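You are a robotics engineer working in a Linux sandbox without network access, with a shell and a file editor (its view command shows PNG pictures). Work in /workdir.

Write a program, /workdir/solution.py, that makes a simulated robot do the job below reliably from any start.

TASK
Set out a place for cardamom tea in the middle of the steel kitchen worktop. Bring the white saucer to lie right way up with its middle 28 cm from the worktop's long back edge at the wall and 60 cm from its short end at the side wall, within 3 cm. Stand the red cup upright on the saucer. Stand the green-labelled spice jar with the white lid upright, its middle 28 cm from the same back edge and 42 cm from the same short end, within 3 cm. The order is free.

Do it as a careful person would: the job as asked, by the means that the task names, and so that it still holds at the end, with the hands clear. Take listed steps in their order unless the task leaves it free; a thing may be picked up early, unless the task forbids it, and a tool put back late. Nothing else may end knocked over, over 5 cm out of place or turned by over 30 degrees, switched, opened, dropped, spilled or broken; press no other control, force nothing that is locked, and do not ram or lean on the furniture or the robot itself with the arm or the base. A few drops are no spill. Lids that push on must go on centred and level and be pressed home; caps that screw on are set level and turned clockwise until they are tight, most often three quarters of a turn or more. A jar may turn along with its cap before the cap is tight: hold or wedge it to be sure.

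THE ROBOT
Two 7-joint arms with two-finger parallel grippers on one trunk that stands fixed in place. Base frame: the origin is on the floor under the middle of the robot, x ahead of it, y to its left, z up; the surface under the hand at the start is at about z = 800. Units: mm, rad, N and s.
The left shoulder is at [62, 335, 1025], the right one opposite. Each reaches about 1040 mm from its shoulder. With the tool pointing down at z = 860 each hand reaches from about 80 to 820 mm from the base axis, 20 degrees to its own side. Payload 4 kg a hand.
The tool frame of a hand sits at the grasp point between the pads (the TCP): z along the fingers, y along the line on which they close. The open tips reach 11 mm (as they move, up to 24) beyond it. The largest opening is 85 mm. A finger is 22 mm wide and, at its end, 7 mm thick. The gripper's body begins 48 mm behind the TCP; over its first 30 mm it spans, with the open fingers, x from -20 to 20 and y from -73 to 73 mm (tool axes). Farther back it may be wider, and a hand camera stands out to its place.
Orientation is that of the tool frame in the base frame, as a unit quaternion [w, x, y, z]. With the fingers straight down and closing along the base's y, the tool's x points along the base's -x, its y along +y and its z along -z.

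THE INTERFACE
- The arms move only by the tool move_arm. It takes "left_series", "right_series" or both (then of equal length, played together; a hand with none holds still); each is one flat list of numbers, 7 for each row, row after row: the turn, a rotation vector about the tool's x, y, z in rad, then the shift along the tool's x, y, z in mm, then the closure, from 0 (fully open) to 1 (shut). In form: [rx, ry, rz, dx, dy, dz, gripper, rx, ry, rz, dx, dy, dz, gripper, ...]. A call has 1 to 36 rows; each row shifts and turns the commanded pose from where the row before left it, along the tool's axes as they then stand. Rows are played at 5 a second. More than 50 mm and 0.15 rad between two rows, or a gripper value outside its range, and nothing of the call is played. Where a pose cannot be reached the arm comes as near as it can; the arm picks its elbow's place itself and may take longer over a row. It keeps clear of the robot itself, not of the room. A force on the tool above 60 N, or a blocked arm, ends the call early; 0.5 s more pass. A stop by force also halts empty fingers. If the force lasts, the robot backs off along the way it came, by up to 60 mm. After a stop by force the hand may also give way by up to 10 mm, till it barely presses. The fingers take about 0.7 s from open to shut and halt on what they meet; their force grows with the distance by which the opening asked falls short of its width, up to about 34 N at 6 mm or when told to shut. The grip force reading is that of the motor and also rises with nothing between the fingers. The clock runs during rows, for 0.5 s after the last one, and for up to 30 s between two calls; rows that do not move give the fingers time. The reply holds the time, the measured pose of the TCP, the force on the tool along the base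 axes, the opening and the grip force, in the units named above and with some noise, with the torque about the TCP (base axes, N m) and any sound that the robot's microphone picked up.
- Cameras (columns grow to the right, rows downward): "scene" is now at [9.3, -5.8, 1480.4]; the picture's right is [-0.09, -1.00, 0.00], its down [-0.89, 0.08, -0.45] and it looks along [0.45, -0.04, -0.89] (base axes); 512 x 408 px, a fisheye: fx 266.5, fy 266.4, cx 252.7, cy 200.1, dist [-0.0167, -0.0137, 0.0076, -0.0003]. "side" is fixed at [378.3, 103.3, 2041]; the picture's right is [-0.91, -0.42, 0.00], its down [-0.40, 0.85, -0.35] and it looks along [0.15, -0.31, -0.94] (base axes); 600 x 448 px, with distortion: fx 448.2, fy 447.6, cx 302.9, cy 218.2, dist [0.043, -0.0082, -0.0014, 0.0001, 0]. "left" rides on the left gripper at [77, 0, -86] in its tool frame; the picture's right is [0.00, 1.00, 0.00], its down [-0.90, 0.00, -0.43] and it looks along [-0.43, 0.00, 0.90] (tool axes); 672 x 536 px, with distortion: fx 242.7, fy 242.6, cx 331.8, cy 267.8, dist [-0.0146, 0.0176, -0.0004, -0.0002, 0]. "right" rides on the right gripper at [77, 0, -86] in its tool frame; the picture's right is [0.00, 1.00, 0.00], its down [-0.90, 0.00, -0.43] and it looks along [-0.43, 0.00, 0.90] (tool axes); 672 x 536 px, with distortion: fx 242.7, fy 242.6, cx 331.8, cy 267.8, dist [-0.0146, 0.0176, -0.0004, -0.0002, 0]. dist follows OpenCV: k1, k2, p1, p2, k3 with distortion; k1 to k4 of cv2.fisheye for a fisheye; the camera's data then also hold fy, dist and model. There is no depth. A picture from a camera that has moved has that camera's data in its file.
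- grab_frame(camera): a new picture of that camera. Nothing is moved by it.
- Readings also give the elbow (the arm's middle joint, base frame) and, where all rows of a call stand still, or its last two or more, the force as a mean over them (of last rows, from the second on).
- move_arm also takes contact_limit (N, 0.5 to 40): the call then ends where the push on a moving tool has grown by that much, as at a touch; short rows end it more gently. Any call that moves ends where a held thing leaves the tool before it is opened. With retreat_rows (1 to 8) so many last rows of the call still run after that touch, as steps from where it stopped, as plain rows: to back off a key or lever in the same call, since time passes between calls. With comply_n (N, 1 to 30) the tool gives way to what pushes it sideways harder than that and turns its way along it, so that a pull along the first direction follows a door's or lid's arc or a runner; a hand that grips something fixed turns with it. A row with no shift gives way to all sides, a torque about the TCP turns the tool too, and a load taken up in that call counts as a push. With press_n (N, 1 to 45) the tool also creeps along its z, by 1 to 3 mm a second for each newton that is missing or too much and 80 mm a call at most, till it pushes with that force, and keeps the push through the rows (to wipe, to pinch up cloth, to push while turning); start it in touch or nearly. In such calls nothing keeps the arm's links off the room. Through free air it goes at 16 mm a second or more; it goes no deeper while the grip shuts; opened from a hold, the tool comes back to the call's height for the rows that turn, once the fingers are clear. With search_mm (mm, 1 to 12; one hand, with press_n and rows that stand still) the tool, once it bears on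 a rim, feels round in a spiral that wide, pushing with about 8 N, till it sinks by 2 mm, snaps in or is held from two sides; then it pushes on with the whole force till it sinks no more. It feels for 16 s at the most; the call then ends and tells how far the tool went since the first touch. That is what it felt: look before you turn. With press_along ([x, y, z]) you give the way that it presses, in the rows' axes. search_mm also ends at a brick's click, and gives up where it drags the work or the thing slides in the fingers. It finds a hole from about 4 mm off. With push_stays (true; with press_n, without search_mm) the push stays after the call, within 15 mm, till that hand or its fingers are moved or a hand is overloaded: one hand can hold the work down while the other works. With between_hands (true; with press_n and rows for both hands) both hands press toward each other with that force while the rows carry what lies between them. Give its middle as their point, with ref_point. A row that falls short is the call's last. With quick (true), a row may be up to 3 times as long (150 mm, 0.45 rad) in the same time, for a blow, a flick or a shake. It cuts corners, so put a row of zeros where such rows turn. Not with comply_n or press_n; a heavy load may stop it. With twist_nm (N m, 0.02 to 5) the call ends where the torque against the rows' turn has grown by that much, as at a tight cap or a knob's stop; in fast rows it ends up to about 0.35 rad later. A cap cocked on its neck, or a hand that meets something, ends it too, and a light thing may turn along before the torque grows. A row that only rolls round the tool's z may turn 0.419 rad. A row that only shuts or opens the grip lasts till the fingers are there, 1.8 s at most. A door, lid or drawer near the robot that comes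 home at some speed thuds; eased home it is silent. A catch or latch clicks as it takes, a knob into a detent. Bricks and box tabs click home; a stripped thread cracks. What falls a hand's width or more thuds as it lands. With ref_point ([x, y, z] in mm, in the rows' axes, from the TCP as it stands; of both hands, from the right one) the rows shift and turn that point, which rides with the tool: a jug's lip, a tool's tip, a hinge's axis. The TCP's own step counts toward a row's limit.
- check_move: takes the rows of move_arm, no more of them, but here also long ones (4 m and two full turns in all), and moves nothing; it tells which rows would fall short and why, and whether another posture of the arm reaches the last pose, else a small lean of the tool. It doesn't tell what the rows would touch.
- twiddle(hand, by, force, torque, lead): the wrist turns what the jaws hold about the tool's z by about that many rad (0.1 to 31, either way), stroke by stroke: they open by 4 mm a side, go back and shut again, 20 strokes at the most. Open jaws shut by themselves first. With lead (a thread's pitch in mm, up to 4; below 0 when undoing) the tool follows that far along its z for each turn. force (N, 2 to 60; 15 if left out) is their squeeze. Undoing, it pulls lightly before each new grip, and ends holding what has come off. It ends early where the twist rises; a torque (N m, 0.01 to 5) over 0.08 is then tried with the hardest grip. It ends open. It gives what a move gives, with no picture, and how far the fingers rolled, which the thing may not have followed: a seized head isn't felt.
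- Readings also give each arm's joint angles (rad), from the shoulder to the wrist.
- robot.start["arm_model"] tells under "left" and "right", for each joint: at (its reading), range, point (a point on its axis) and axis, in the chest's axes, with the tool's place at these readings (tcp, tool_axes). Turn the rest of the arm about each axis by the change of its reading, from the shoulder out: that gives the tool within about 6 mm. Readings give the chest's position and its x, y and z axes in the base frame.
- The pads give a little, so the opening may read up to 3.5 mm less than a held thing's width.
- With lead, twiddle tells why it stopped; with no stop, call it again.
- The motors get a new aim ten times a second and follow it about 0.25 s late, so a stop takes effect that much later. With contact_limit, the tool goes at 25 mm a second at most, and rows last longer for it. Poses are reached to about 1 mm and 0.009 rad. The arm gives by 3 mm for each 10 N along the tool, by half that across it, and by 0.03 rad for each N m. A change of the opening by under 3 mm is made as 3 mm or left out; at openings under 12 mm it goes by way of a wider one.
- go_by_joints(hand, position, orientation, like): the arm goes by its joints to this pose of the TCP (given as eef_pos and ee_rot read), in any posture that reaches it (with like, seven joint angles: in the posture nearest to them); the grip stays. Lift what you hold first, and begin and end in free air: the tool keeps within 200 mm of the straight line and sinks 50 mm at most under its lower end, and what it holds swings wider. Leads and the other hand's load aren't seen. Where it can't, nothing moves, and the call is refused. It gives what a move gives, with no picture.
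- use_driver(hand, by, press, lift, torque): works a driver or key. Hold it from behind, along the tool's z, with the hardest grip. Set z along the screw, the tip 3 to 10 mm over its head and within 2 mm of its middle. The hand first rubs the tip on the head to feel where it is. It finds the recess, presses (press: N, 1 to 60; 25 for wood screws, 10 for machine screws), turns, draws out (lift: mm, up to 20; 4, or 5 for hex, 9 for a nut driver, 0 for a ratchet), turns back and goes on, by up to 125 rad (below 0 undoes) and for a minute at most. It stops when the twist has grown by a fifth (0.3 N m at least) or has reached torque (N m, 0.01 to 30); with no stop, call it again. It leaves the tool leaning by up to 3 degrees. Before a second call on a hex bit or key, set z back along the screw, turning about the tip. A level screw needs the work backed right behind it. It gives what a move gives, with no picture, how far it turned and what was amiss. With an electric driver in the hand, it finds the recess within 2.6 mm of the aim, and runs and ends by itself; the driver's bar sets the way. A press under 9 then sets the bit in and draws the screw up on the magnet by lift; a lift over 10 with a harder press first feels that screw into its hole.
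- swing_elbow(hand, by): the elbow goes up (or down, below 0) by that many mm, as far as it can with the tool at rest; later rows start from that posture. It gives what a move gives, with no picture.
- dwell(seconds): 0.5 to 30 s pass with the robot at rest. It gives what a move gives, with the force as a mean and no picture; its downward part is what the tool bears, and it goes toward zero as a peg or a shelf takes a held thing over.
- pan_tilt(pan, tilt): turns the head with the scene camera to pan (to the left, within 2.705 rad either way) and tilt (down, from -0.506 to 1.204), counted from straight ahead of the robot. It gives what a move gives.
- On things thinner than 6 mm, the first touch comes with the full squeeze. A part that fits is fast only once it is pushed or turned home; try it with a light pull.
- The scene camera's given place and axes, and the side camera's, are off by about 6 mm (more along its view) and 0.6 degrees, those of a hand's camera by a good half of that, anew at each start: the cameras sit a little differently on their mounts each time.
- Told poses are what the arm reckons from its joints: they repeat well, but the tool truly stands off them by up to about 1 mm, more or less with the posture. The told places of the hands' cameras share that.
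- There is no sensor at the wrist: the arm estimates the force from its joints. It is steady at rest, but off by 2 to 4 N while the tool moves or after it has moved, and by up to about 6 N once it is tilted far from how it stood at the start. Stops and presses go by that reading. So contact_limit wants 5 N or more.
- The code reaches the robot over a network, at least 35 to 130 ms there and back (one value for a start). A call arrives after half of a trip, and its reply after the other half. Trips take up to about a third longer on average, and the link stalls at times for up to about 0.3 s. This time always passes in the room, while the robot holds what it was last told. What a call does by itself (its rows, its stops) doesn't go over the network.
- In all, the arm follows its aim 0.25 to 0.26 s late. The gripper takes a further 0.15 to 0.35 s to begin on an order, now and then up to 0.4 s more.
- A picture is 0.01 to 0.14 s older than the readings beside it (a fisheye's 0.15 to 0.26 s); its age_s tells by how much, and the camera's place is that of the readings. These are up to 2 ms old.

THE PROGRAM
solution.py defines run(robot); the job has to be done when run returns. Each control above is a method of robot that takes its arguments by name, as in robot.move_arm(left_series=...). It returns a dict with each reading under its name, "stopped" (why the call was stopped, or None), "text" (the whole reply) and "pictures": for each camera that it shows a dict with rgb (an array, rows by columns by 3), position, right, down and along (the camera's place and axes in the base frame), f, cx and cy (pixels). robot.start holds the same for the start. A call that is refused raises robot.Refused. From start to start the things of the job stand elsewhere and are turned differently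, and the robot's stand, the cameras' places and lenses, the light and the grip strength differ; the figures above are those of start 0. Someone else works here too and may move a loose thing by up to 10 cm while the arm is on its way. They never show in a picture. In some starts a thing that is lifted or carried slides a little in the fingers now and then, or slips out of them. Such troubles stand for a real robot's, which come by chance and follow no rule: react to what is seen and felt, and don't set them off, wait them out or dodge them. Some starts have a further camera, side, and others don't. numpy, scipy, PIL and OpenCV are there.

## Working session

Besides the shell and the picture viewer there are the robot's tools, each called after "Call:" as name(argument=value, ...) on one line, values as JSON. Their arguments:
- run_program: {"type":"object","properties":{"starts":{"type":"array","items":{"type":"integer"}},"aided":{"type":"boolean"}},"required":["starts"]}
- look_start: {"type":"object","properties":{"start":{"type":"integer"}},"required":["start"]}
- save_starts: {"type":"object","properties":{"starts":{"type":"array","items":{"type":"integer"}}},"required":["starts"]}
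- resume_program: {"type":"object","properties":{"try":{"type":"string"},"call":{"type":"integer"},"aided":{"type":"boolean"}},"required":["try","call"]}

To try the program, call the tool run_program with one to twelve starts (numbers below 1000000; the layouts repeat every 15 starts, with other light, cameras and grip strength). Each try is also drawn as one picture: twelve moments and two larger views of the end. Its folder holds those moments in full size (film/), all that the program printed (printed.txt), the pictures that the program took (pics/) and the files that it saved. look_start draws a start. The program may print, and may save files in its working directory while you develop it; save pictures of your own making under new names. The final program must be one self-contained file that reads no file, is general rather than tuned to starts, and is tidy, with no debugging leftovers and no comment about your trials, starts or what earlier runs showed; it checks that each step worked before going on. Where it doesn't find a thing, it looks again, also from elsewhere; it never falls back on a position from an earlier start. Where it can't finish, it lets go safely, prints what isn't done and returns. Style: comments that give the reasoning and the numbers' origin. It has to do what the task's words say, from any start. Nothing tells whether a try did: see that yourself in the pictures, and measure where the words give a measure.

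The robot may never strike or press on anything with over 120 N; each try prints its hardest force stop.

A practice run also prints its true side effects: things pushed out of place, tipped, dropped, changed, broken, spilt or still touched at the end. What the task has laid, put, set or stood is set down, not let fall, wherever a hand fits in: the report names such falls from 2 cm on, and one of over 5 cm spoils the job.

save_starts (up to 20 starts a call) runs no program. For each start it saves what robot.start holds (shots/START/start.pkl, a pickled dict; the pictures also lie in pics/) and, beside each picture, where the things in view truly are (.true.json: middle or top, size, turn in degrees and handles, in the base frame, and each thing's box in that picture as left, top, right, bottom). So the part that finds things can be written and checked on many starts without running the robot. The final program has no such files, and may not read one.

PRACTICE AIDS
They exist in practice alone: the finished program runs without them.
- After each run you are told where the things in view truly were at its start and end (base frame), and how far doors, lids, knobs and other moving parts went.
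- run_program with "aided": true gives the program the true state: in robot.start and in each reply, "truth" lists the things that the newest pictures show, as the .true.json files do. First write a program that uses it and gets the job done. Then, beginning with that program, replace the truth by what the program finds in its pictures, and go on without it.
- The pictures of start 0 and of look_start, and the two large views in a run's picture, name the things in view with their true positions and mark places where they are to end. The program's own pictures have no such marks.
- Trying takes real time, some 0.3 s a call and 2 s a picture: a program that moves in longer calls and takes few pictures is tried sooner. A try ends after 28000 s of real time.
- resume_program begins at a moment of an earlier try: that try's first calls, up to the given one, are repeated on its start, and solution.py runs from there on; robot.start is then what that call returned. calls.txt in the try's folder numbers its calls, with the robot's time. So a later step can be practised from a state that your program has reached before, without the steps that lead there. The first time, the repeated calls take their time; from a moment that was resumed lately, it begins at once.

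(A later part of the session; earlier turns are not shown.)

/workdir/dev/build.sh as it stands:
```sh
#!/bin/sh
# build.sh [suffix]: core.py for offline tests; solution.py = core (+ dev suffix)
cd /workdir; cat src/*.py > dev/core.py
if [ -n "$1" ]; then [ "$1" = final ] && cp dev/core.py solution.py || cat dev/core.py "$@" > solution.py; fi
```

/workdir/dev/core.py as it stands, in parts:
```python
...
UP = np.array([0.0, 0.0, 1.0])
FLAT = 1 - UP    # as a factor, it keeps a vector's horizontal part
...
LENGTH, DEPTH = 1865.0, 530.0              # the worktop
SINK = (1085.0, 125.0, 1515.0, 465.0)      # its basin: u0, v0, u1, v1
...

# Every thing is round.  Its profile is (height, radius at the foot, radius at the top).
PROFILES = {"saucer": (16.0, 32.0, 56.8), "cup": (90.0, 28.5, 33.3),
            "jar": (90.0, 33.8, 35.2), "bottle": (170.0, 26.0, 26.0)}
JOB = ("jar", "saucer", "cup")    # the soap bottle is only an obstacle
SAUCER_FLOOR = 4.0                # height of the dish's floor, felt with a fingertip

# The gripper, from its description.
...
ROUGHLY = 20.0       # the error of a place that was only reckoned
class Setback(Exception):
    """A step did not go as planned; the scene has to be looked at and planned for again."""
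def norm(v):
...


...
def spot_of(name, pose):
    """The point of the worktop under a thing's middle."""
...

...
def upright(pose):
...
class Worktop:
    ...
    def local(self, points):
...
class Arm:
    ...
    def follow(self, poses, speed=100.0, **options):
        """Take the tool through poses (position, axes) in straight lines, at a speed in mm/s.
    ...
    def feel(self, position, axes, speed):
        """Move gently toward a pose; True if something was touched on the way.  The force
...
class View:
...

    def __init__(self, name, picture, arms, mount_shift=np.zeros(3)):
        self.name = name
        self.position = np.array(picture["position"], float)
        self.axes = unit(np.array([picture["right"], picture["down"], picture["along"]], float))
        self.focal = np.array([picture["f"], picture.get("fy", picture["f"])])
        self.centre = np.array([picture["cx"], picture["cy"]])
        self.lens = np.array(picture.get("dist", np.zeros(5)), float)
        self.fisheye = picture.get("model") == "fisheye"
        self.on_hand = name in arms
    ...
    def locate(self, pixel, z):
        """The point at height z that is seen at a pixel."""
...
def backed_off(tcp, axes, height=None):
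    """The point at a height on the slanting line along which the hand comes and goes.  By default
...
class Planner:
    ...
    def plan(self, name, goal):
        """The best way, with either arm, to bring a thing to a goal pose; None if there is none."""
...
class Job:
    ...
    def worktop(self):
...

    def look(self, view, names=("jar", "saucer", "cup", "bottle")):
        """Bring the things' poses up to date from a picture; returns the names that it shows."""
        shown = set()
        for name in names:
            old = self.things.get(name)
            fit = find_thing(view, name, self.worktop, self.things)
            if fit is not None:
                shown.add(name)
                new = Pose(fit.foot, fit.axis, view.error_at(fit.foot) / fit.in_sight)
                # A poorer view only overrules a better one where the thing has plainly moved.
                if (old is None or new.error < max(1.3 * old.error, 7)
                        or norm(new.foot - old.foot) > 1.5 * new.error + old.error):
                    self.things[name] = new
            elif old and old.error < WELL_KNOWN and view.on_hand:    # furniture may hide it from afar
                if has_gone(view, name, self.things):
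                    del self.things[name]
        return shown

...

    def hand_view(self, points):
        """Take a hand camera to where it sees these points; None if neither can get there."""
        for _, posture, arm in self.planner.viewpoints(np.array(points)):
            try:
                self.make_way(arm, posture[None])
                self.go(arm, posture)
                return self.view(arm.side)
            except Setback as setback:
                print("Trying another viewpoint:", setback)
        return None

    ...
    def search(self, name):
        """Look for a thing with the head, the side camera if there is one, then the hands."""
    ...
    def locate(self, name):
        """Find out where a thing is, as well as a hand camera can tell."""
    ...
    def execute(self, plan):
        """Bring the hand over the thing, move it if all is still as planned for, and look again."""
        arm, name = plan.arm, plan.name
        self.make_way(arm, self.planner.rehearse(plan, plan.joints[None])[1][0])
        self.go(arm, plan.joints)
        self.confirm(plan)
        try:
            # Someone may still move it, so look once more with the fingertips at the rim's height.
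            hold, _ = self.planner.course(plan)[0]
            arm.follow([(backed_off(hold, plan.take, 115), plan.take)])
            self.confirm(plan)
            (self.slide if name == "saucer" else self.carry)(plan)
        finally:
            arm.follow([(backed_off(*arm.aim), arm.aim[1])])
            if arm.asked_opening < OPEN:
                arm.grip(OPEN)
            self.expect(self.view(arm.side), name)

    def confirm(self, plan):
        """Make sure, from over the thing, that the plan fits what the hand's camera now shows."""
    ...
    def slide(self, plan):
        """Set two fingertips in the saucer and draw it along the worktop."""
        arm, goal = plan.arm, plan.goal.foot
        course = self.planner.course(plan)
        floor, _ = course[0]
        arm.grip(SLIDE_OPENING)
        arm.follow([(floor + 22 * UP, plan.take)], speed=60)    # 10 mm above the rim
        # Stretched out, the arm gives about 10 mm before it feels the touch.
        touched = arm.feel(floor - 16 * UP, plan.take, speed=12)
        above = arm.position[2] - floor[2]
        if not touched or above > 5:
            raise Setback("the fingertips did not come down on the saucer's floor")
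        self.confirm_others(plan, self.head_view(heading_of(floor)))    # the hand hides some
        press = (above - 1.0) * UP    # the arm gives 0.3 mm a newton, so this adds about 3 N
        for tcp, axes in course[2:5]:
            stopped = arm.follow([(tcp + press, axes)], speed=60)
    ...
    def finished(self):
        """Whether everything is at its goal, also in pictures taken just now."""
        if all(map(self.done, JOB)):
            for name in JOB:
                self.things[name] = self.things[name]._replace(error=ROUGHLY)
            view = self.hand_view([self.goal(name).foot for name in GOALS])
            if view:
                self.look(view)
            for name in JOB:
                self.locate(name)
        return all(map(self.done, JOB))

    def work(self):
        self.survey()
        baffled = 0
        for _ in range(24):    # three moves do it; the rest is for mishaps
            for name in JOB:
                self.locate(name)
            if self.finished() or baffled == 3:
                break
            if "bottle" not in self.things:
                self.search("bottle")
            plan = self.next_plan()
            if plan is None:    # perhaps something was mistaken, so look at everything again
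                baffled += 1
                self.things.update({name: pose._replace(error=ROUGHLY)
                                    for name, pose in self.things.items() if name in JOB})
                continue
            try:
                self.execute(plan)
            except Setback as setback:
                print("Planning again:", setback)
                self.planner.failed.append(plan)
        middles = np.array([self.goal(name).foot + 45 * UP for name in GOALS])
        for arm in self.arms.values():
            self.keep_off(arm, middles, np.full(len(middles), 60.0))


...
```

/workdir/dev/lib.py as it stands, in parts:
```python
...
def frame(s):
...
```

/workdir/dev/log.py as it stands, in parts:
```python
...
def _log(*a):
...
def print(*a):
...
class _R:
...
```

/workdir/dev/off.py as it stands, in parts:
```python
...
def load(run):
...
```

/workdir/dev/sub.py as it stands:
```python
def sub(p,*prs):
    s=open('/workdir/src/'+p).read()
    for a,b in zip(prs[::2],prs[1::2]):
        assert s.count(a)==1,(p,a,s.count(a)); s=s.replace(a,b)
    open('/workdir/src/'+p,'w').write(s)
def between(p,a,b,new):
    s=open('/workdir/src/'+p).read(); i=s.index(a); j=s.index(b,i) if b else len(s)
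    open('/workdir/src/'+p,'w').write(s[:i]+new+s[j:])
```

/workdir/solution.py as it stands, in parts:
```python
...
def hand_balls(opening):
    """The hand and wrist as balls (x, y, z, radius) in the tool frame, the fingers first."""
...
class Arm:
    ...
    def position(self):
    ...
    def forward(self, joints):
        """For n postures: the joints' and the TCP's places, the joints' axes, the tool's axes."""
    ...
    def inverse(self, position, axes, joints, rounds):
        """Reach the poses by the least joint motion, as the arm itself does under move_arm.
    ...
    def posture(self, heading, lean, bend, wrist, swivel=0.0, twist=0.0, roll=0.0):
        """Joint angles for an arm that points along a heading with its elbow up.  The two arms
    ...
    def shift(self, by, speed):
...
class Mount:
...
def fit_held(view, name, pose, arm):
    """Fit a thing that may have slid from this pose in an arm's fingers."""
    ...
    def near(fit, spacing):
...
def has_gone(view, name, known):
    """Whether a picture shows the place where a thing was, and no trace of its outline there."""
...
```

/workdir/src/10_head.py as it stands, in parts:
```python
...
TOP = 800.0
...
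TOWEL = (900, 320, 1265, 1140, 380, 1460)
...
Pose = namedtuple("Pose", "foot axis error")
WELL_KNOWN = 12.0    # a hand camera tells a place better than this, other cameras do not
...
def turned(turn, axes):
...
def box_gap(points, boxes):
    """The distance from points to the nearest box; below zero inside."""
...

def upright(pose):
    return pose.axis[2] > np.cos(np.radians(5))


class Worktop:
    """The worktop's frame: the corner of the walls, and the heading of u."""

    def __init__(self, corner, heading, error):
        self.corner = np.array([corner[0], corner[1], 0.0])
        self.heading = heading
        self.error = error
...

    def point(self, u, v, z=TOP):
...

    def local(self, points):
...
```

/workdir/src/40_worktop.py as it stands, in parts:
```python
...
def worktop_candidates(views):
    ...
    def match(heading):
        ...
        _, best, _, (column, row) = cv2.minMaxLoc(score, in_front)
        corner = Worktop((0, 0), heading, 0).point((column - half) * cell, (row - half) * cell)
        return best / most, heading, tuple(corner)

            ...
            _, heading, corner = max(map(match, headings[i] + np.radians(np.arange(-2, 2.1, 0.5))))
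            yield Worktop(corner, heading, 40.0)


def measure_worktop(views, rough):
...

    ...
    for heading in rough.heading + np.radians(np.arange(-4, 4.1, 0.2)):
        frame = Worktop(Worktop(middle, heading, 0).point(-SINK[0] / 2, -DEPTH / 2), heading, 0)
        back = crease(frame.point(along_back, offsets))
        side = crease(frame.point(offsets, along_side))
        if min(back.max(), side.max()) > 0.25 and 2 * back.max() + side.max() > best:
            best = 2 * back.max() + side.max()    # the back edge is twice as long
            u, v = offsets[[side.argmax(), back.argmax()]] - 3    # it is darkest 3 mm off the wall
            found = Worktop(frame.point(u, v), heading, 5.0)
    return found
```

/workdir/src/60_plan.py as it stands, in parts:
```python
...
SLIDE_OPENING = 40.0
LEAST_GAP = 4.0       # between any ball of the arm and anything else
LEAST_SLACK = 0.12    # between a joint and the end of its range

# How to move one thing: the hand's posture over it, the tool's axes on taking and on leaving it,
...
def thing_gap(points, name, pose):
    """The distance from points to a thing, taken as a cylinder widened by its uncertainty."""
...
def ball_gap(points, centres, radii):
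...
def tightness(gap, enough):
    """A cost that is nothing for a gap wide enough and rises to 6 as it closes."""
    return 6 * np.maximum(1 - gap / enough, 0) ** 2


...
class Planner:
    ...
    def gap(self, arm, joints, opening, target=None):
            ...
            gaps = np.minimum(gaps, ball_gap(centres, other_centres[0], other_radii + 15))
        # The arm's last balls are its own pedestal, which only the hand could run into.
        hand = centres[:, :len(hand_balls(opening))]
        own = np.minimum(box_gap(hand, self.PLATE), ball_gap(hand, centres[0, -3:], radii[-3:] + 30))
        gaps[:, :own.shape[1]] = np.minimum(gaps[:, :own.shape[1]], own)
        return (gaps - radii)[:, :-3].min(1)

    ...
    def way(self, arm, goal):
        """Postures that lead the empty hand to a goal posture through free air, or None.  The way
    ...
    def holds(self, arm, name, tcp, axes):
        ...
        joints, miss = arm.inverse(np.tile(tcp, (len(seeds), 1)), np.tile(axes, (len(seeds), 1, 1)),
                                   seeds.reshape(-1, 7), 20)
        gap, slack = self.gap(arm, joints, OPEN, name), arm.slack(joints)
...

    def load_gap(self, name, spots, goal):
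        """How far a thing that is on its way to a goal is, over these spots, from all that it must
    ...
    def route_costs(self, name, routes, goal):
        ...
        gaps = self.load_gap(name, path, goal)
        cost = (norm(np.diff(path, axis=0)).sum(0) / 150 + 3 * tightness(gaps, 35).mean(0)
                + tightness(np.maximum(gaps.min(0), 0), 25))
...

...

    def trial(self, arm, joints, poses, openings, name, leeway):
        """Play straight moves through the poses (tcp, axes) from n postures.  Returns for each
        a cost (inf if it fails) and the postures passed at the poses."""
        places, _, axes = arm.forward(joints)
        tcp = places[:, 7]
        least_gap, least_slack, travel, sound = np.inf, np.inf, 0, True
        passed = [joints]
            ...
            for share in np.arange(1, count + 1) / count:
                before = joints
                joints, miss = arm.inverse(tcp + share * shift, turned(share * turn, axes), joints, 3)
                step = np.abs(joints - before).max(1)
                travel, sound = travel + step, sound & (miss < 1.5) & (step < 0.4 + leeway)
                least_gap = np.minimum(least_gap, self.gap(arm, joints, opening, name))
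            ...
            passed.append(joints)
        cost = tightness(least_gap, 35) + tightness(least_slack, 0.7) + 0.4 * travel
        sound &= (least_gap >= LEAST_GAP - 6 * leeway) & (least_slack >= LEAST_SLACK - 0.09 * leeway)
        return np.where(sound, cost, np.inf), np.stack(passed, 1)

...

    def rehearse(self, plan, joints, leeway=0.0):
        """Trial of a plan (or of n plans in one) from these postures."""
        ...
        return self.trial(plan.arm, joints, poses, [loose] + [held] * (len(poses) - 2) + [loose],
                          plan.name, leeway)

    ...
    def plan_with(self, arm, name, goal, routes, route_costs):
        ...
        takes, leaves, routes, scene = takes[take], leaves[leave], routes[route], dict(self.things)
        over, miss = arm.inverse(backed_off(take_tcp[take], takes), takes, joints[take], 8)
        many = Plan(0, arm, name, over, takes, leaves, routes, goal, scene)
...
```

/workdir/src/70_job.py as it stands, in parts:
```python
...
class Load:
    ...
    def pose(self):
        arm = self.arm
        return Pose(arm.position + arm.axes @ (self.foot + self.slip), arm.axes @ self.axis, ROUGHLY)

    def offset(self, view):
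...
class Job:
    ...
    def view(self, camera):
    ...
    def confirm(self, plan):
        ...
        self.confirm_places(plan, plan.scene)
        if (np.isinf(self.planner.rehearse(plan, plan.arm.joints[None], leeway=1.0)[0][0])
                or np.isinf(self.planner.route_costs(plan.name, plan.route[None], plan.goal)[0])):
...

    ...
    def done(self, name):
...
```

Call:
run_program(starts=[46,47,50,55], aided=true)

```text
start 46: the program ran to its end; ended at 144 s after 77 calls; force stops 0; side effects: none; picture: runs/010_start46/film.png
truly, at the start (base frame, mm): saucer middle [605.0, -211.0, 808.0], turned 71.0 degrees; kitchen counter top [730.0, -450.0, 800.0], turned -90.0 degrees; cup middle [528.0, -511.0, 845.0], turned -161.0 degrees; cardamom jar middle [692.0, -828.0, 845.0], turned -144.0 degrees
truly, at the end (base frame, mm): saucer middle [715.0, -401.0, 808.0], turned 60.0 degrees; kitchen counter top [730.0, -450.0, 800.0], turned -90.0 degrees; cup middle [715.0, -401.0, 849.0], turned -116.0 degrees; cardamom jar middle [717.0, -580.0, 845.0], turned -129.0 degrees; cup middle [705.0, 205.0, 1423.0], turned -90.0 degrees; tea glass middle [620.0, 700.0, 843.0], turned -90.0 degrees
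truly, parts that move: left pantry door turns from 0 (shut) to 105 (open) degrees: 0 at the start, 0 to 0 on the way, 0 at the end
END saucer 5 jar 3 cup 0 tilt [0, 0, 0] F 4

start 47: the program ran to its end; ended at 200 s after 115 calls; force stops 0; side effects: none; picture: runs/010_start47/film.png
truly, at the start (base frame, mm): saucer middle [175.0, 655.0, 808.0], turned -104.0 degrees; kitchen counter top [500.0, 780.0, 800.0], turned 0.0 degrees; cup middle [538.0, 648.0, 845.0], turned 9.0 degrees; cardamom jar middle [701.0, 670.0, 845.0], turned -88.0 degrees; hand soap bottle middle [395.0, 970.0, 885.0], turned 0.0 degrees; intercom handset middle [-10.0, 997.0, 1120.0], turned 0.0 degrees; dish cloth middle [26.0, 707.0, 1373.0], its own corners [[-80.0, 690.0, 1374.0], [127.0, 695.0, 1397.0], [138.0, 711.0, 1276.0], [-81.0, 714.0, 1276.0]], 18% lying open
truly, at the end (base frame, mm): saucer middle [442.0, 776.0, 808.0], turned 173.0 degrees; kitchen counter top [500.0, 780.0, 800.0], turned 0.0 degrees; cup middle [445.0, 773.0, 849.0], turned 26.0 degrees; cardamom jar middle [626.0, 766.0, 845.0], turned -64.0 degrees
truly, parts that move: left pantry door turns from 0 (shut) to 105 (open) degrees: 0 at the start, 0 to 0 on the way, 0 at the end
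Planning again: the jar slipped
Planning again: the cup slipped
Planning again: the cup slipped
END saucer 10 jar 6 cup 4 tilt [0, 0, 0] F 5

start 50: the program ran to its end; ended at 146 s after 82 calls; force stops 0; side effects: none; picture: runs/010_start50/film.png
truly, at the start (base frame, mm): saucer middle [128.0, 748.0, 808.0], turned 103.0 degrees; kitchen counter top [550.0, 780.0, 800.0], turned 0.0 degrees; cup middle [325.0, 825.0, 845.0], turned 41.0 degrees; cardamom jar middle [603.0, 565.0, 845.0], turned -93.0 degrees; intercom handset middle [40.0, 997.0, 1120.0], turned 0.0 degrees; hand soap bottle middle [360.0, 970.0, 885.0], turned 0.0 degrees; dish cloth middle [46.0, 706.0, 1379.0], its own corners [[-30.0, 691.0, 1377.0], [140.0, 710.0, 1355.0], [42.0, 749.0, 1315.0], [-61.0, 694.0, 1303.0]], 24% lying open; kitchen tap lever middle [-281.0, 947.0, 844.0], turned to -0.0 degrees (shut 0.0, open 55.0)
truly, at the end (base frame, mm): saucer middle [500.0, 770.0, 808.0], turned 42.0 degrees; kitchen counter top [550.0, 780.0, 800.0], turned 0.0 degrees; cup middle [498.0, 767.0, 849.0], turned 11.0 degrees; cardamom jar middle [677.0, 770.0, 845.0], turned -93.0 degrees; tea glass middle [640.0, 880.0, 1499.0], turned 0.0 degrees; left tall wall cupboard door middle [503.0, 790.0, 1714.0], turned to 0.0 degrees (shut 0.0, open 105.0); tea glass middle [480.0, 880.0, 1499.0], turned 0.0 degrees; right tall wall cupboard door middle [870.0, 790.0, 1714.0], turned to 0.0 degrees (shut 0.0, open 105.0)
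truly, parts that move: kitchen tap lever turns from 0 (shut) to 55 (open) degrees: -0 at the start, -0 to -0 on the way, -0 at the end; left pantry door turns from 0 (shut) to 105 (open) degrees: 0 at the start, 0 to 0 on the way, 0 at the end; left tall wall cupboard door turns from 0 (shut) to 105 (open) degrees: 0 at the start, 0 to 0 on the way, 0 at the end; right tall wall cupboard door turns from 0 (shut) to 105 (open) degrees: 0 at the start, 0 to 0 on the way, 0 at the end
END saucer 0 jar 3 cup 4 tilt [0, 0, 0] F 6

start 55: the program ran to its end; ended at 152 s after 75 calls; force stops 0; side effects: none; picture: runs/010_start55/film.png
truly, at the start (base frame, mm): saucer middle [646.0, 184.0, 808.0], turned 154.0 degrees; kitchen counter top [870.0, 163.0, 800.0], turned -45.0 degrees; cup middle [901.0, 17.0, 845.0], turned 148.0 degrees; cardamom jar middle [933.0, -92.0, 845.0], turned -143.0 degrees; dish cloth middle [482.0, 446.0, 1373.0], its own corners [[395.0, 509.0, 1374.0], [545.0, 366.0, 1397.0], [564.0, 370.0, 1276.0], [412.0, 527.0, 1276.0]], 18% lying open
truly, at the end (base frame, mm): saucer middle [827.0, 194.0, 808.0], turned 163.0 degrees; kitchen counter top [870.0, 163.0, 800.0], turned -45.0 degrees; cup middle [827.0, 196.0, 849.0], turned 163.0 degrees; cardamom jar middle [956.0, 68.0, 845.0], turned -128.0 degrees; hand soap bottle middle [1038.0, 263.0, 885.0], turned -45.0 degrees; tea glass middle [947.0, 227.0, 1499.0], turned -45.0 degrees; tea glass middle [891.0, 283.0, 1499.0], turned -45.0 degrees; tea glass middle [1004.0, 170.0, 1499.0], turned -45.0 degrees; tea glass middle [834.0, 340.0, 1499.0], turned -45.0 degrees
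truly, parts that move: left pantry door turns from 0 (shut) to 105 (open) degrees: 0 at the start, 0 to 0 on the way, 0 at the end; right tall wall cupboard door turns from 0 (shut) to 105 (open) degrees: 0 at the start, 0 to 0 on the way, 0 at the end; left tall wall cupboard door turns from 0 (shut) to 105 (open) degrees: 0 at the start, 0 to 0 on the way, 0 at the end; right pantry door turns from 0 (shut) to 105 (open) degrees: 0 at the start, 0 to 0 on the way, 0 at the end
END saucer 3 jar 4 cup 2 tilt [0, 0, 0] F 13
```

```bash
cd /workdir && awk '/ F \[/{match($0,/F \[[^]]*\]/);s=substr($0,RSTART+3,RLENGTH-4);split(s,a,",");if(a[1]^2+a[2]^2+a[3]^2>64)print}' runs/010_start55/trace.txt | cut -c1-150; grep -c . runs/005_start44/calls.txt; sed -n '38,50p' runs/005_start44/calls.txt | paste -sd';'; grep "^4[0-9] " runs/005_start44/trace.txt | sed 's/saucer:.*jar:/jar:/' | cut -c1-110; cd dev; python - <<'E'
import pickle
st=pickle.load(open('/workdir/runs/005_start44/log.pkl','rb'))['start']
open('res.py','w').write('\n_AM=%r\n'%{k:st[k] for k in('arm_model','chest axes','chest position')}+'''
_Ri=_R.__init__
def _ri(s,r):
    _Ri(s,r); _log(sorted(r.start)); s.start={**_AM,'pictures':{},**r.start}
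_R.__init__=_ri
''')
E
./build.sh dev/log.py dev/res.py
```

```text
31 go_b right t 60.0 [944.6, -121.7, 1330.7] F [-5.4, -6.8, -3.5] w 85.2 0.1 dq 0.08 
32 go_b right t 61.6 [803.6, -383.2, 1690.3] F [-7.2, -10.6, -3.4] w 85.2 0.1 dq 0.02 
54 go_b right t 106.9 [874.5, -104.6, 941.7] F [-5.1, -5.9, -2.2] w 85.2 0.1 dq 0.03 
58 move right t 114.9 [930.4, -91.0, 846.7] F [-5.6, -5.9, -2.9] w 85.2 0.1  
63 move right t 121.6 [930.9, -90.8, 866.8] F [-5.8, -5.7, -5.0] w 69.8 32.5  
65 move right t 125.5 [939.9, -25.9, 866.6] F [-3.7, -6.0, -4.6] w 69.8 32.4  
67 move right t 130.3 [953.2, 68.0, 865.5] F [-3.9, -5.1, -6.5] w 69.8 32.2  
71 move right t 139.8 [903.6, 43.2, 939.7] F [-4.6, -6.2, -2.3] w 85.2 0.0  
73 go_b right t 146.2 [836.2, -456.9, 1622.3] F [-9.1, -6.7, -2.9] w 85.2 0.0 dq 0.01 
114
38 66.6 s grab_frame;39 68.2 s move_arm;40 70.1 s move_arm;41 71.2 s pan_tilt;42 71.3 s grab_frame;43 71.7 s grab_frame;44 76.0 s go_by_joints;45 76.1 s grab_frame;46 79.1 s go_by_joints;47 82.2 s go_by_joints;48 83.7 s go_by_joints;49 83.8 s grab_frame;50 86.2 s go_by_joints
40 move right t 70.1 [921.3, 44.5, 942.6] F [-0.8, -0.3, 1.3] w 85.1 0.0  
42 pic scene head_view jar:[982.0, 87.0, 836.0]t89
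43 pic side search jar:[982.0, 87.0, 836.0]t89
44 go_b left t 76.0 [617.9, 184.2, 1215.9] F [1.5, -0.3, -0.7] w 85.1 0.1 dq 0.04 
45 pic left hand_view jar:[982.0, 87.0, 836.0]t89
46 go_b right t 79.1 [918.5, 40.8, 1014.5] F [1.3, -0.1, 1.4] w 85.1 0.1 dq 0.21 
47 go_b right t 82.2 [870.8, -89.4, 1047.9] F [0.0, -0.4, 0.5] w 85.1 0.0 dq 0.04 
48 go_b right t 83.7 [826.5, -158.1, 1008.9] F [0.9, 0.3, -0.2] w 85.1 0.1 dq 0.04 
49 pic right hand_view jar:[982.0, 87.0, 836.0]t89
```

Call:
resume_program(try="005_start44", call=40, aided=true)

```text
start 44: the program ran to its end; ended at 530 s after 170 calls; force stops 0; side effects: none; picture: runs/011_start44/film.png
truly, at the start (base frame, mm): saucer middle [473.0, 416.0, 808.0], turned 152.0 degrees; kitchen counter top [870.0, 163.0, 800.0], turned -45.0 degrees; cup middle [635.0, 239.0, 845.0], turned 153.0 degrees; cardamom jar middle [950.0, -200.0, 845.0], turned -17.0 degrees; dish cloth middle [483.0, 446.0, 1373.0], its own corners [[396.0, 509.0, 1374.0], [546.0, 366.0, 1397.0], [564.0, 370.0, 1276.0], [412.0, 527.0, 1276.0]], 18% lying open; intercom handset middle [663.0, 677.0, 1120.0], turned -45.0 degrees
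truly, at the end (base frame, mm): saucer middle [819.0, 196.0, 808.0], turned 85.0 degrees; kitchen counter top [870.0, 163.0, 800.0], turned -45.0 degrees; cup middle [820.0, 196.0, 849.0], turned 149.0 degrees; cardamom jar middle [949.0, 73.0, 845.0], turned -18.0 degrees
truly, parts that move: right pantry door turns from 0 (shut) to 105 (open) degrees: 0 at the start, 0 to 0 on the way, 0 at the end; left tall wall cupboard door turns from 0 (shut) to 105 (open) degrees: 0 at the start, 0 to 0 on the way, 0 at the end; left pantry door turns from 0 (shut) to 105 (open) degrees: 0 at the start, 0 to 0 on the way, 0 at the end
Planning again: the jar slipped
Planning again: the jar slipped
Planning again: the jar came down on something
END saucer 10 jar 11 cup 1 tilt [0, 0, 0] F 6
```

```bash
cd /workdir && awk '/^PLAN jar/{f=1} f' runs/011_start44/trace.txt | grep "PLAN\|pic right carry\|pic left carry\|slip\|lowered\|!!\|execute" | sed 's/saucer:.*jar:/jar:/; s/cup:.*jar:/jar:/' | cut -c1-150; grep PLAN runs/011_start44/trace.txt | cut -c1-40
```

```text
PLAN jar right c15.8 (-95, 71)->(-115, 71) from[408.7 286.5 833.8] via[[352, 347], [517, 436]] to[760.5 460.  833.8] ax0.0->0.0
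61 pic right carry jar:[981.0, 88.0, 835.0]t89
65 pic right carry jar:[978.0, 87.0, 836.0]t90
   slip [ 0. -0.  0.] err [-0.7 -0.7 -1. ]
67 pic right carry jar:[976.0, 41.0, 835.0]t89
   slip [ 18.6   2.3 -37.5] err [14.   9.4 -4.9]
   lowered -8.6
72 pic right execute jar:[975.0, 42.0, 834.0]t89
!! Planning again: the jar slipped
PLAN jar right c10.2 (-89, 71)->(-137, 71) from[381.2 325.3 833.8] via[[411, 326], [441, 374]] to[501.4 452.2 833.8] ax0.0->0.0
81 pic right carry jar:[976.0, 43.0, 834.0]t89
85 pic right carry jar:[972.0, 43.0, 835.0]t90
   slip [ 3.6  3.8 -3.2] err [ 1.1  3.2 -2.7]
87 pic right carry jar:[911.0, 29.0, 854.0]t90
   slip [ 5.1  2.5 -2.7] err [ 2.1  2.  -2.4]
89 pic right carry jar:[815.0, 7.0, 853.0]t89
   slip [-0.1 -0.  -0.1] err [-2.5  1.4 -0.3]
   lowered 0.9
93 pic right execute jar:[815.0, 1.0, 836.0]t89
PLAN jar right c7.6 (-132, 71)->(-115, 71) from[495.5 452.2 833.8] via[[555, 480], [649, 480]] to[760.5 460.  833.8] ax0.0->0.0
101 pic right carry jar:[817.0, 1.0, 834.0]t89
105 pic right carry jar:[817.0, 1.0, 854.0]t89
   slip [-3.1 -0.9  1.9] err [-4.1  0.5  1.6]
107 pic right carry jar:[802.0, 5.0, 854.0]t89
   slip [-3.1 -0.9  1.9] err [-4.4  0.5  2.1]
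109 pic right carry jar:[714.0, 33.0, 835.0]t89
   slip [  8.7   4.2 -20.1] err [-1.8  1.5 -0.2]
   lowered 0.3
114 pic right execute jar:[715.0, 34.0, 836.0]t89
!! Planning again: the jar slipped
PLAN jar left c12.9 (146, 16)->(-63, 90) from[585.4 504.6 833.8] via[[648, 453], [740, 436]] to[830. 420. 800.] ax0.0->1.0
123 pic left carry jar:[715.0, 34.0, 834.0]t89
127 pic left carry jar:[715.0, 34.0, 854.0]t89
   slip [ 0.3 -0.3 -1.3] err [ 1.1 -1.2 -0.5]
129 pic left carry jar:[671.0, 99.0, 869.0]t67
   slip [-0.2  0.6 -0. ] err [ 0.2 -0.3  0.4]
131 pic left carry jar:[615.0, 180.0, 876.0]t34
   slip [-0.  0. -0.] err [ 0.5 -0.6  0.7]
133 pic left carry jar:[558.0, 262.0, 866.0]t0
   slip [-0.6  0.2 -0. ] err [ 0.3 -0.4  0.3]
   lowered 7.9
   lowered 7.7
139 pic left execute jar:[558.0, 253.0, 845.0]t0
!! Planning again: the jar came down on something
PLAN jar right c5.1 (-78, 70)->(-108, 70) from[824.7 426.2 800. ] via[[671, 434], [533, 385]] to[420. 280. 800.] ax1.0->1.0
150 pic right carry jar:[558.0, 254.0, 845.0]t0
154 pic right carry jar:[557.0, 253.0, 865.0]t1
   slip [ 0.  0. -0.] err [-0.6 -1.4 -0.5]
156 pic right carry jar:[594.0, 214.0, 865.0]t0
   slip [ 0.  0. -0.] err [-1.1 -1.5 -0.2]
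158 pic right carry jar:[661.0, 140.0, 865.0]t0
   slip [ 0.1  1.  -0.9] err [-0.7 -0.4 -0.6]
160 pic right carry jar:[758.0, 94.0, 865.0]t0
   slip [-0.7  0.2 -0.4] err [-1.  -0.9 -0.4]
162 pic right carry jar:[855.0, 75.0, 863.0]t1
   slip [-0.8  0.2 -2.1] err [-2.1 -0.6 -0.4]
164 pic right carry jar:[948.0, 72.0, 866.0]t2
   slip [ 0.3  0.1 -3. ] err [-0.8 -0.7 -0.9]
   lowered 3.9
168 pic right execute jar:[949.0, 73.0, 845.0]t0
!! END saucer 10 jar 11 cup 1 tilt [0, 0, 0] F 6
PLAN saucer left c5.0 (-33, 30)->(-108, 
PLAN cup right c2.3 (-93, 50)->(-93, 50)
PLAN jar right c15.8 (-95, 71)->(-115, 7
PLAN jar right c10.2 (-89, 71)->(-137, 7
PLAN jar right c7.6 (-132, 71)->(-115, 7
PLAN jar left c12.9 (146, 16)->(-63, 90)
PLAN jar right c5.1 (-78, 70)->(-108, 70
```

```bash
cd /workdir/dev && python - <<'E'
from sub import *
between('60_plan.py','    def load_gap(self','    def route_costs','''    def load_gap(self, name, spots, goal):
        """How far a thing on its way to a goal is, over these spots, from all that it must miss."""
        pose = self.things[name]
        height, _, radius = PROFILES[name]
        # In case it comes loose, its middle keeps off the worktop's edges; more so if it can roll.
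        radius, brink = (radius, 25) if upright(pose) else (np.hypot(radius, height / 2), 70)
        u, v, _ = np.moveaxis(self.worktop.local(spots), -1, 0)
        gap = np.minimum(np.minimum(u, v) - radius, np.minimum(SINK[0] - u, DEPTH - v) - brink)
        ends = np.array([spot_of(name, pose), spot_of(name, goal)])
        for other, there in self.things.items():
            middle = there.foot + PROFILES[other][0] / 2 * there.axis
            onto_or_off = other == "saucer" and norm(ends - middle).min() < PROFILES[other][2]
            if other != name and not onto_or_off:
                gap = np.minimum(gap, thing_gap(spots * FLAT + middle * UP, other, there) - radius)
        return gap

''')
E
./build.sh dev/log.py dev/res.py
```

```text
(no output)
```

Call:
resume_program(try="005_start36", call=85, aided=true)

```text
start 36: the program ran to its end; ended at 267 s after 72 calls; force stops 0; side effects: none; picture: runs/012_start36/film.png
truly, at the start (base frame, mm): saucer middle [590.0, 457.0, 808.0], turned -44.0 degrees; kitchen counter top [870.0, 163.0, 800.0], turned -45.0 degrees; cup middle [752.0, 81.0, 845.0], turned 136.0 degrees; cardamom jar middle [940.0, -180.0, 845.0], turned -19.0 degrees; dish cloth middle [483.0, 446.0, 1373.0], its own corners [[396.0, 509.0, 1374.0], [546.0, 366.0, 1397.0], [565.0, 370.0, 1276.0], [412.0, 526.0, 1276.0]], 18% lying open
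truly, at the end (base frame, mm): saucer middle [827.0, 195.0, 808.0], turned -151.0 degrees; kitchen counter top [870.0, 163.0, 800.0], turned -45.0 degrees; cup middle [831.0, 196.0, 849.0], turned 173.0 degrees; cardamom jar middle [957.0, 60.0, 845.0], turned -1.0 degrees
truly, parts that move: right pantry door turns from 0 (shut) to 105 (open) degrees: 0 at the start, 0 to 0 on the way, 0 at the end; left pantry door turns from 0 (shut) to 105 (open) degrees: 0 at the start, 0 to 0 on the way, 0 at the end
Planning again: the cup slipped
END saucer 4 jar 5 cup 4 tilt [0, 0, 0] F 4
```

```bash
cd /workdir/dev && python - <<'E'
from sub import *
sub('70_job.py','''            arm.follow([(backed_off(hold, plan.take, 115), plan.take)])
            self.confirm(plan)
''','''            if arm.follow([(backed_off(hold, plan.take, 115), plan.take)], speed=60):
                raise Setback(f"the hand did not get down to the {name}")
            self.confirm(plan)
''','''        arm.follow([(floor + 22 * UP, plan.take)], speed=60)    # 10 mm above the rim
''','''        if arm.feel(floor + 18 * UP, plan.take, speed=25):    # just above the rim
            raise Setback("the hand met something on its way to the saucer")
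''','''            for name in JOB:
                self.locate(name)
            if self.finished() or baffled == 3:
                break
            if "bottle" not in self.things:
                self.search("bottle")
''','''            for name in THINGS:
                self.locate(name)
            if self.finished() or baffled == 3:
                break
''','''                self.things.update({name: pose._replace(error=ROUGHLY)
                                    for name, pose in self.things.items() if name in JOB})
''','''                self.doubt(self.things)
''','''            for name in JOB:
                self.things[name] = self.things[name]._replace(error=ROUGHLY)
''','''            self.doubt(JOB)
''','''    def hand_view(self, points):''','''    def doubt(self, names):
        """Count these things as only roughly known, so that they are looked at afresh."""
        self.things.update({name: self.things[name]._replace(error=ROUGHLY) for name in names})

    def hand_view(self, points):''','names=("jar", "saucer", "cup", "bottle")','names=THINGS')
sub('10_head.py','''JOB = ("jar", "saucer", "cup")    # the soap bottle is only an obstacle
SAUCER_FLOOR = 4.0                # height of the dish's floor, felt with a fingertip
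''','''SAUCER_FLOOR = 4.0           # the height of the dish's flat floor
JOB = ("jar", "saucer", "cup")
THINGS = (*JOB, "bottle")    # the soap bottle is only an obstacle
''','''# Every thing is round.  Its profile is (height, radius at the foot, radius at the top).''','''# Every thing is round: (height, radius at the foot, radius at the top), measured in pictures.''')
sub('30_view.py','mount_shift=np.zeros(3)','mount_shift=(0.0, 0.0, 0.0)')
E
./build.sh; awk 'length>100{print FILENAME": "$0}' ../src/*.py; python -m pyflakes core.py 2>&1 | head
```

```text
../src/40_worktop.py:     # The head camera's errors shift a line by 25 mm on the worktop, by 80 mm at the dado's low angle.
../src/60_plan.py:         own = np.minimum(box_gap(hand, self.PLATE), ball_gap(hand, centres[0, -3:], radii[-3:] + 30))
../src/60_plan.py:         cost = tightness(gap, 35) + tightness(slack, 0.7) + 0.25 * np.abs(joints[:, [2, 4, 6]]).sum(1)
../src/60_plan.py:                 joints, miss = arm.inverse(tcp + share * shift, turned(share * turn, axes), joints, 3)
../src/60_plan.py:         sound &= (least_gap >= LEAST_GAP - 6 * leeway) & (least_slack >= LEAST_SLACK - 0.09 * leeway)
../src/70_job.py:         return Pose(arm.position + arm.axes @ (self.foot + self.slip), arm.axes @ self.axis, ROUGHLY)
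../src/70_job.py:         return (fit_held(view, self.name, self.pose, self.arm).foot - self.pose.foot) @ self.arm.axes
../src/70_job.py:             elif old and old.error < WELL_KNOWN and view.on_hand:    # furniture may hide it from afar
../src/70_job.py:             arm.shift(min(TOP + 125 - arm.position[2], 0) * UP, speed=60)    # still over cup and jar
../src/70_job.py:         for name in sorted({"cup", "jar", *ready} & set(self.things), key=lambda n: (self.done(n), n)):
python3.13: No module named pyflakes
```

```bash
cd /workdir/dev && python - <<'E'
from sub import *
sub('40_worktop.py',"""    # The head camera's errors shift a line by 25 mm on the worktop, by 80 mm at the dado's low angle.
""","""    # The head camera's stated errors shift a line by up to 25 mm in the worktop's plan, and by
    # 80 mm in the dado's, which it sees at a low angle.
""","""            yield Worktop(corner, heading, 40.0)""","""            yield Worktop(corner, heading, error=40.0)""","found = Worktop(frame.point(u, v), heading, 5.0)","found = Worktop(frame.point(u, v), heading, error=5.0)",
"Worktop((0, 0), heading, 0)","Worktop((0, 0), heading)","Worktop(Worktop(middle, heading, 0).point(-SINK[0] / 2, -DEPTH / 2), heading, 0)","Worktop(Worktop(middle, heading).point(-SINK[0] / 2, -DEPTH / 2), heading)",
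"""        if min(back.max(), side.max()) > 0.25 and 2 * back.max() + side.max() > best:
            best = 2 * back.max() + side.max()    # the back edge is twice as long
""","""        strength = 2 * back.max() + side.max()    # the back edge is twice as long
        if strength > best and min(back.max(), side.max()) > 0.25:    # soft shadows stay below this
            best = strength
""")
sub('10_head.py','''    """The worktop's frame: the corner of the walls, and the heading of u."""

    def __init__(self, corner, heading, error):''','''    """The worktop's frame: the corner of the walls, the heading of u, and its error in mm."""

    def __init__(self, corner, heading, error=0.0):''','''def upright(pose):
    return pose.axis[2] > np.cos(np.radians(5))''','''def upright(pose):
    return pose.axis[2] > np.cos(np.radians(5))    # a foot on the saucer's slope leans it more''')
sub('60_plan.py','''        # The arm's last balls are its own pedestal, which only the hand could run into.
        hand = centres[:, :len(hand_balls(opening))]
        own = np.minimum(box_gap(hand, self.PLATE), ball_gap(hand, centres[0, -3:], radii[-3:] + 30))
''','''        # The arm's last three balls are its own pedestal, which only the hand could run into.
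        hand, pedestal = centres[:, :len(hand_balls(opening))], centres[0, -3:]
        own = np.minimum(box_gap(hand, self.PLATE), ball_gap(hand, pedestal, radii[-3:] + 30))
''','''        cost = tightness(gap, 35) + tightness(slack, 0.7) + 0.25 * np.abs(joints[:, [2, 4, 6]]).sum(1)
''','''        twist = np.abs(joints[:, [2, 4, 6]]).sum(1)    # an untwisted arm has the most freedom left
        cost = tightness(gap, EASY_GAP) + tightness(slack, EASY_SLACK) + 0.25 * twist
''','''LEAST_GAP = 4.0       # between any ball of the arm and anything else
LEAST_SLACK = 0.12    # between a joint and the end of its range
''','''# The gap between the arm's balls and anything else is at least a hand camera's error, and if
# possible a thing's radius.
LEAST_GAP, EASY_GAP = 4.0, 35.0
# The slack between a joint and the end of its range covers the error of the forecast posture.
LEAST_SLACK, EASY_SLACK = 0.12, 0.7
''','''        a cost (inf if it fails) and the postures passed at the poses."""''','''        a cost (inf if it fails) and the postures passed at the poses.  A lenient trial has laxer
        limits, so that a plan is not given up over the last few millimetres of a measurement."""''',
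'def trial(self, arm, joints, poses, openings, name, leeway):','def trial(self, arm, joints, poses, openings, name, lenient):',
'''        places, _, axes = arm.forward(joints)
        tcp = places[:, 7]
''','''        # A joint that has to turn far within one step shows that a singular posture is near.
        gap, slack, stride = (-2.0, 0.03, 1.4) if lenient else (LEAST_GAP, LEAST_SLACK, 0.4)
        places, _, axes = arm.forward(joints)
        tcp = places[:, 7]
''','''                before = joints
                joints, miss = arm.inverse(tcp + share * shift, turned(share * turn, axes), joints, 3)
''','''                before, pose = joints, (tcp + share * shift, turned(share * turn, axes))
                joints, miss = arm.inverse(*pose, before, rounds=3)
''','(step < 0.4 + leeway)','(step < stride)','''        cost = tightness(least_gap, 35) + tightness(least_slack, 0.7) + 0.4 * travel
        sound &= (least_gap >= LEAST_GAP - 6 * leeway) & (least_slack >= LEAST_SLACK - 0.09 * leeway)
''','''        cost = tightness(least_gap, EASY_GAP) + tightness(least_slack, EASY_SLACK) + 0.4 * travel
        sound &= (least_gap >= gap) & (least_slack >= slack)
''','def rehearse(self, plan, joints, leeway=0.0):','def rehearse(self, plan, joints, lenient=False):','plan.name, leeway)','plan.name, lenient)',
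'seeds.reshape(-1, 7), 20)','seeds.reshape(-1, 7), rounds=20)','takes, joints[take], 8)','takes, joints[take], rounds=8)',
'3 * tightness(gaps, 35).mean(0)','3 * tightness(gaps, EASY_GAP).mean(0)',
'''    """A cost that is nothing for a gap wide enough and rises to 6 as it closes."""''','''    """A cost that is nothing for a gap wide enough and rises to 6 as it closes.  Costs only rank
    choices; their unit is a detour of 150 mm, so that room to spare outweighs a short way."""''')
sub('70_job.py','''        arm = self.arm
        return Pose(arm.position + arm.axes @ (self.foot + self.slip), arm.axes @ self.axis, ROUGHLY)
''','''        position, axes = self.arm.position, self.arm.axes
        return Pose(position + axes @ (self.foot + self.slip), axes @ self.axis, ROUGHLY)
''','''        return (fit_held(view, self.name, self.pose, self.arm).foot - self.pose.foot) @ self.arm.axes
''','''        """How far from its reckoned pose a picture shows it, along the tool's axes."""
        pose = self.pose
        return (fit_held(view, self.name, pose, self.arm).foot - pose.foot) @ self.arm.axes
''','''            elif old and old.error < WELL_KNOWN and view.on_hand:    # furniture may hide it from afar
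                if has_gone(view, name, self.things):
''','''            elif view.on_hand and old:    # from farther off, furniture might be hiding it
                if old.error < WELL_KNOWN and has_gone(view, name, self.things):
''','''            arm.shift(min(TOP + 125 - arm.position[2], 0) * UP, speed=60)    # still over cup and jar
            arm.shift(max(TOWEL[4] + 100 - places[5, 1], 0) * self.worktop.axes[1], speed=60)
''','''            down = min(TOP + 125 - arm.position[2], 0) * UP    # the fingers stay over cup and jar
            out = max(TOWEL[4] + 100 - places[5, 1], 0) * self.worktop.axes[1]
            if arm.shift(down, speed=60) or arm.shift(out, speed=60):
                print(f"The {arm.side} arm stopped on its way out from under the rack.")
''','''        for name in sorted({"cup", "jar", *ready} & set(self.things), key=lambda n: (self.done(n), n)):
''','''        movable = sorted({"cup", "jar", *ready} & set(self.things))
        for name in sorted(movable, key=self.done):
''','leeway=1.0','lenient=True')
E
sed -i 's/Worktop((0,0),np.radians(c\[.yaw.\])+np.pi,0)/&/' log.py; ./build.sh final; awk 'length>100{print FILENAME": "$0}' ../src/*.py; python -c "import core"; wc -l ../solution.py
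```

```text
1708 ../solution.py
```

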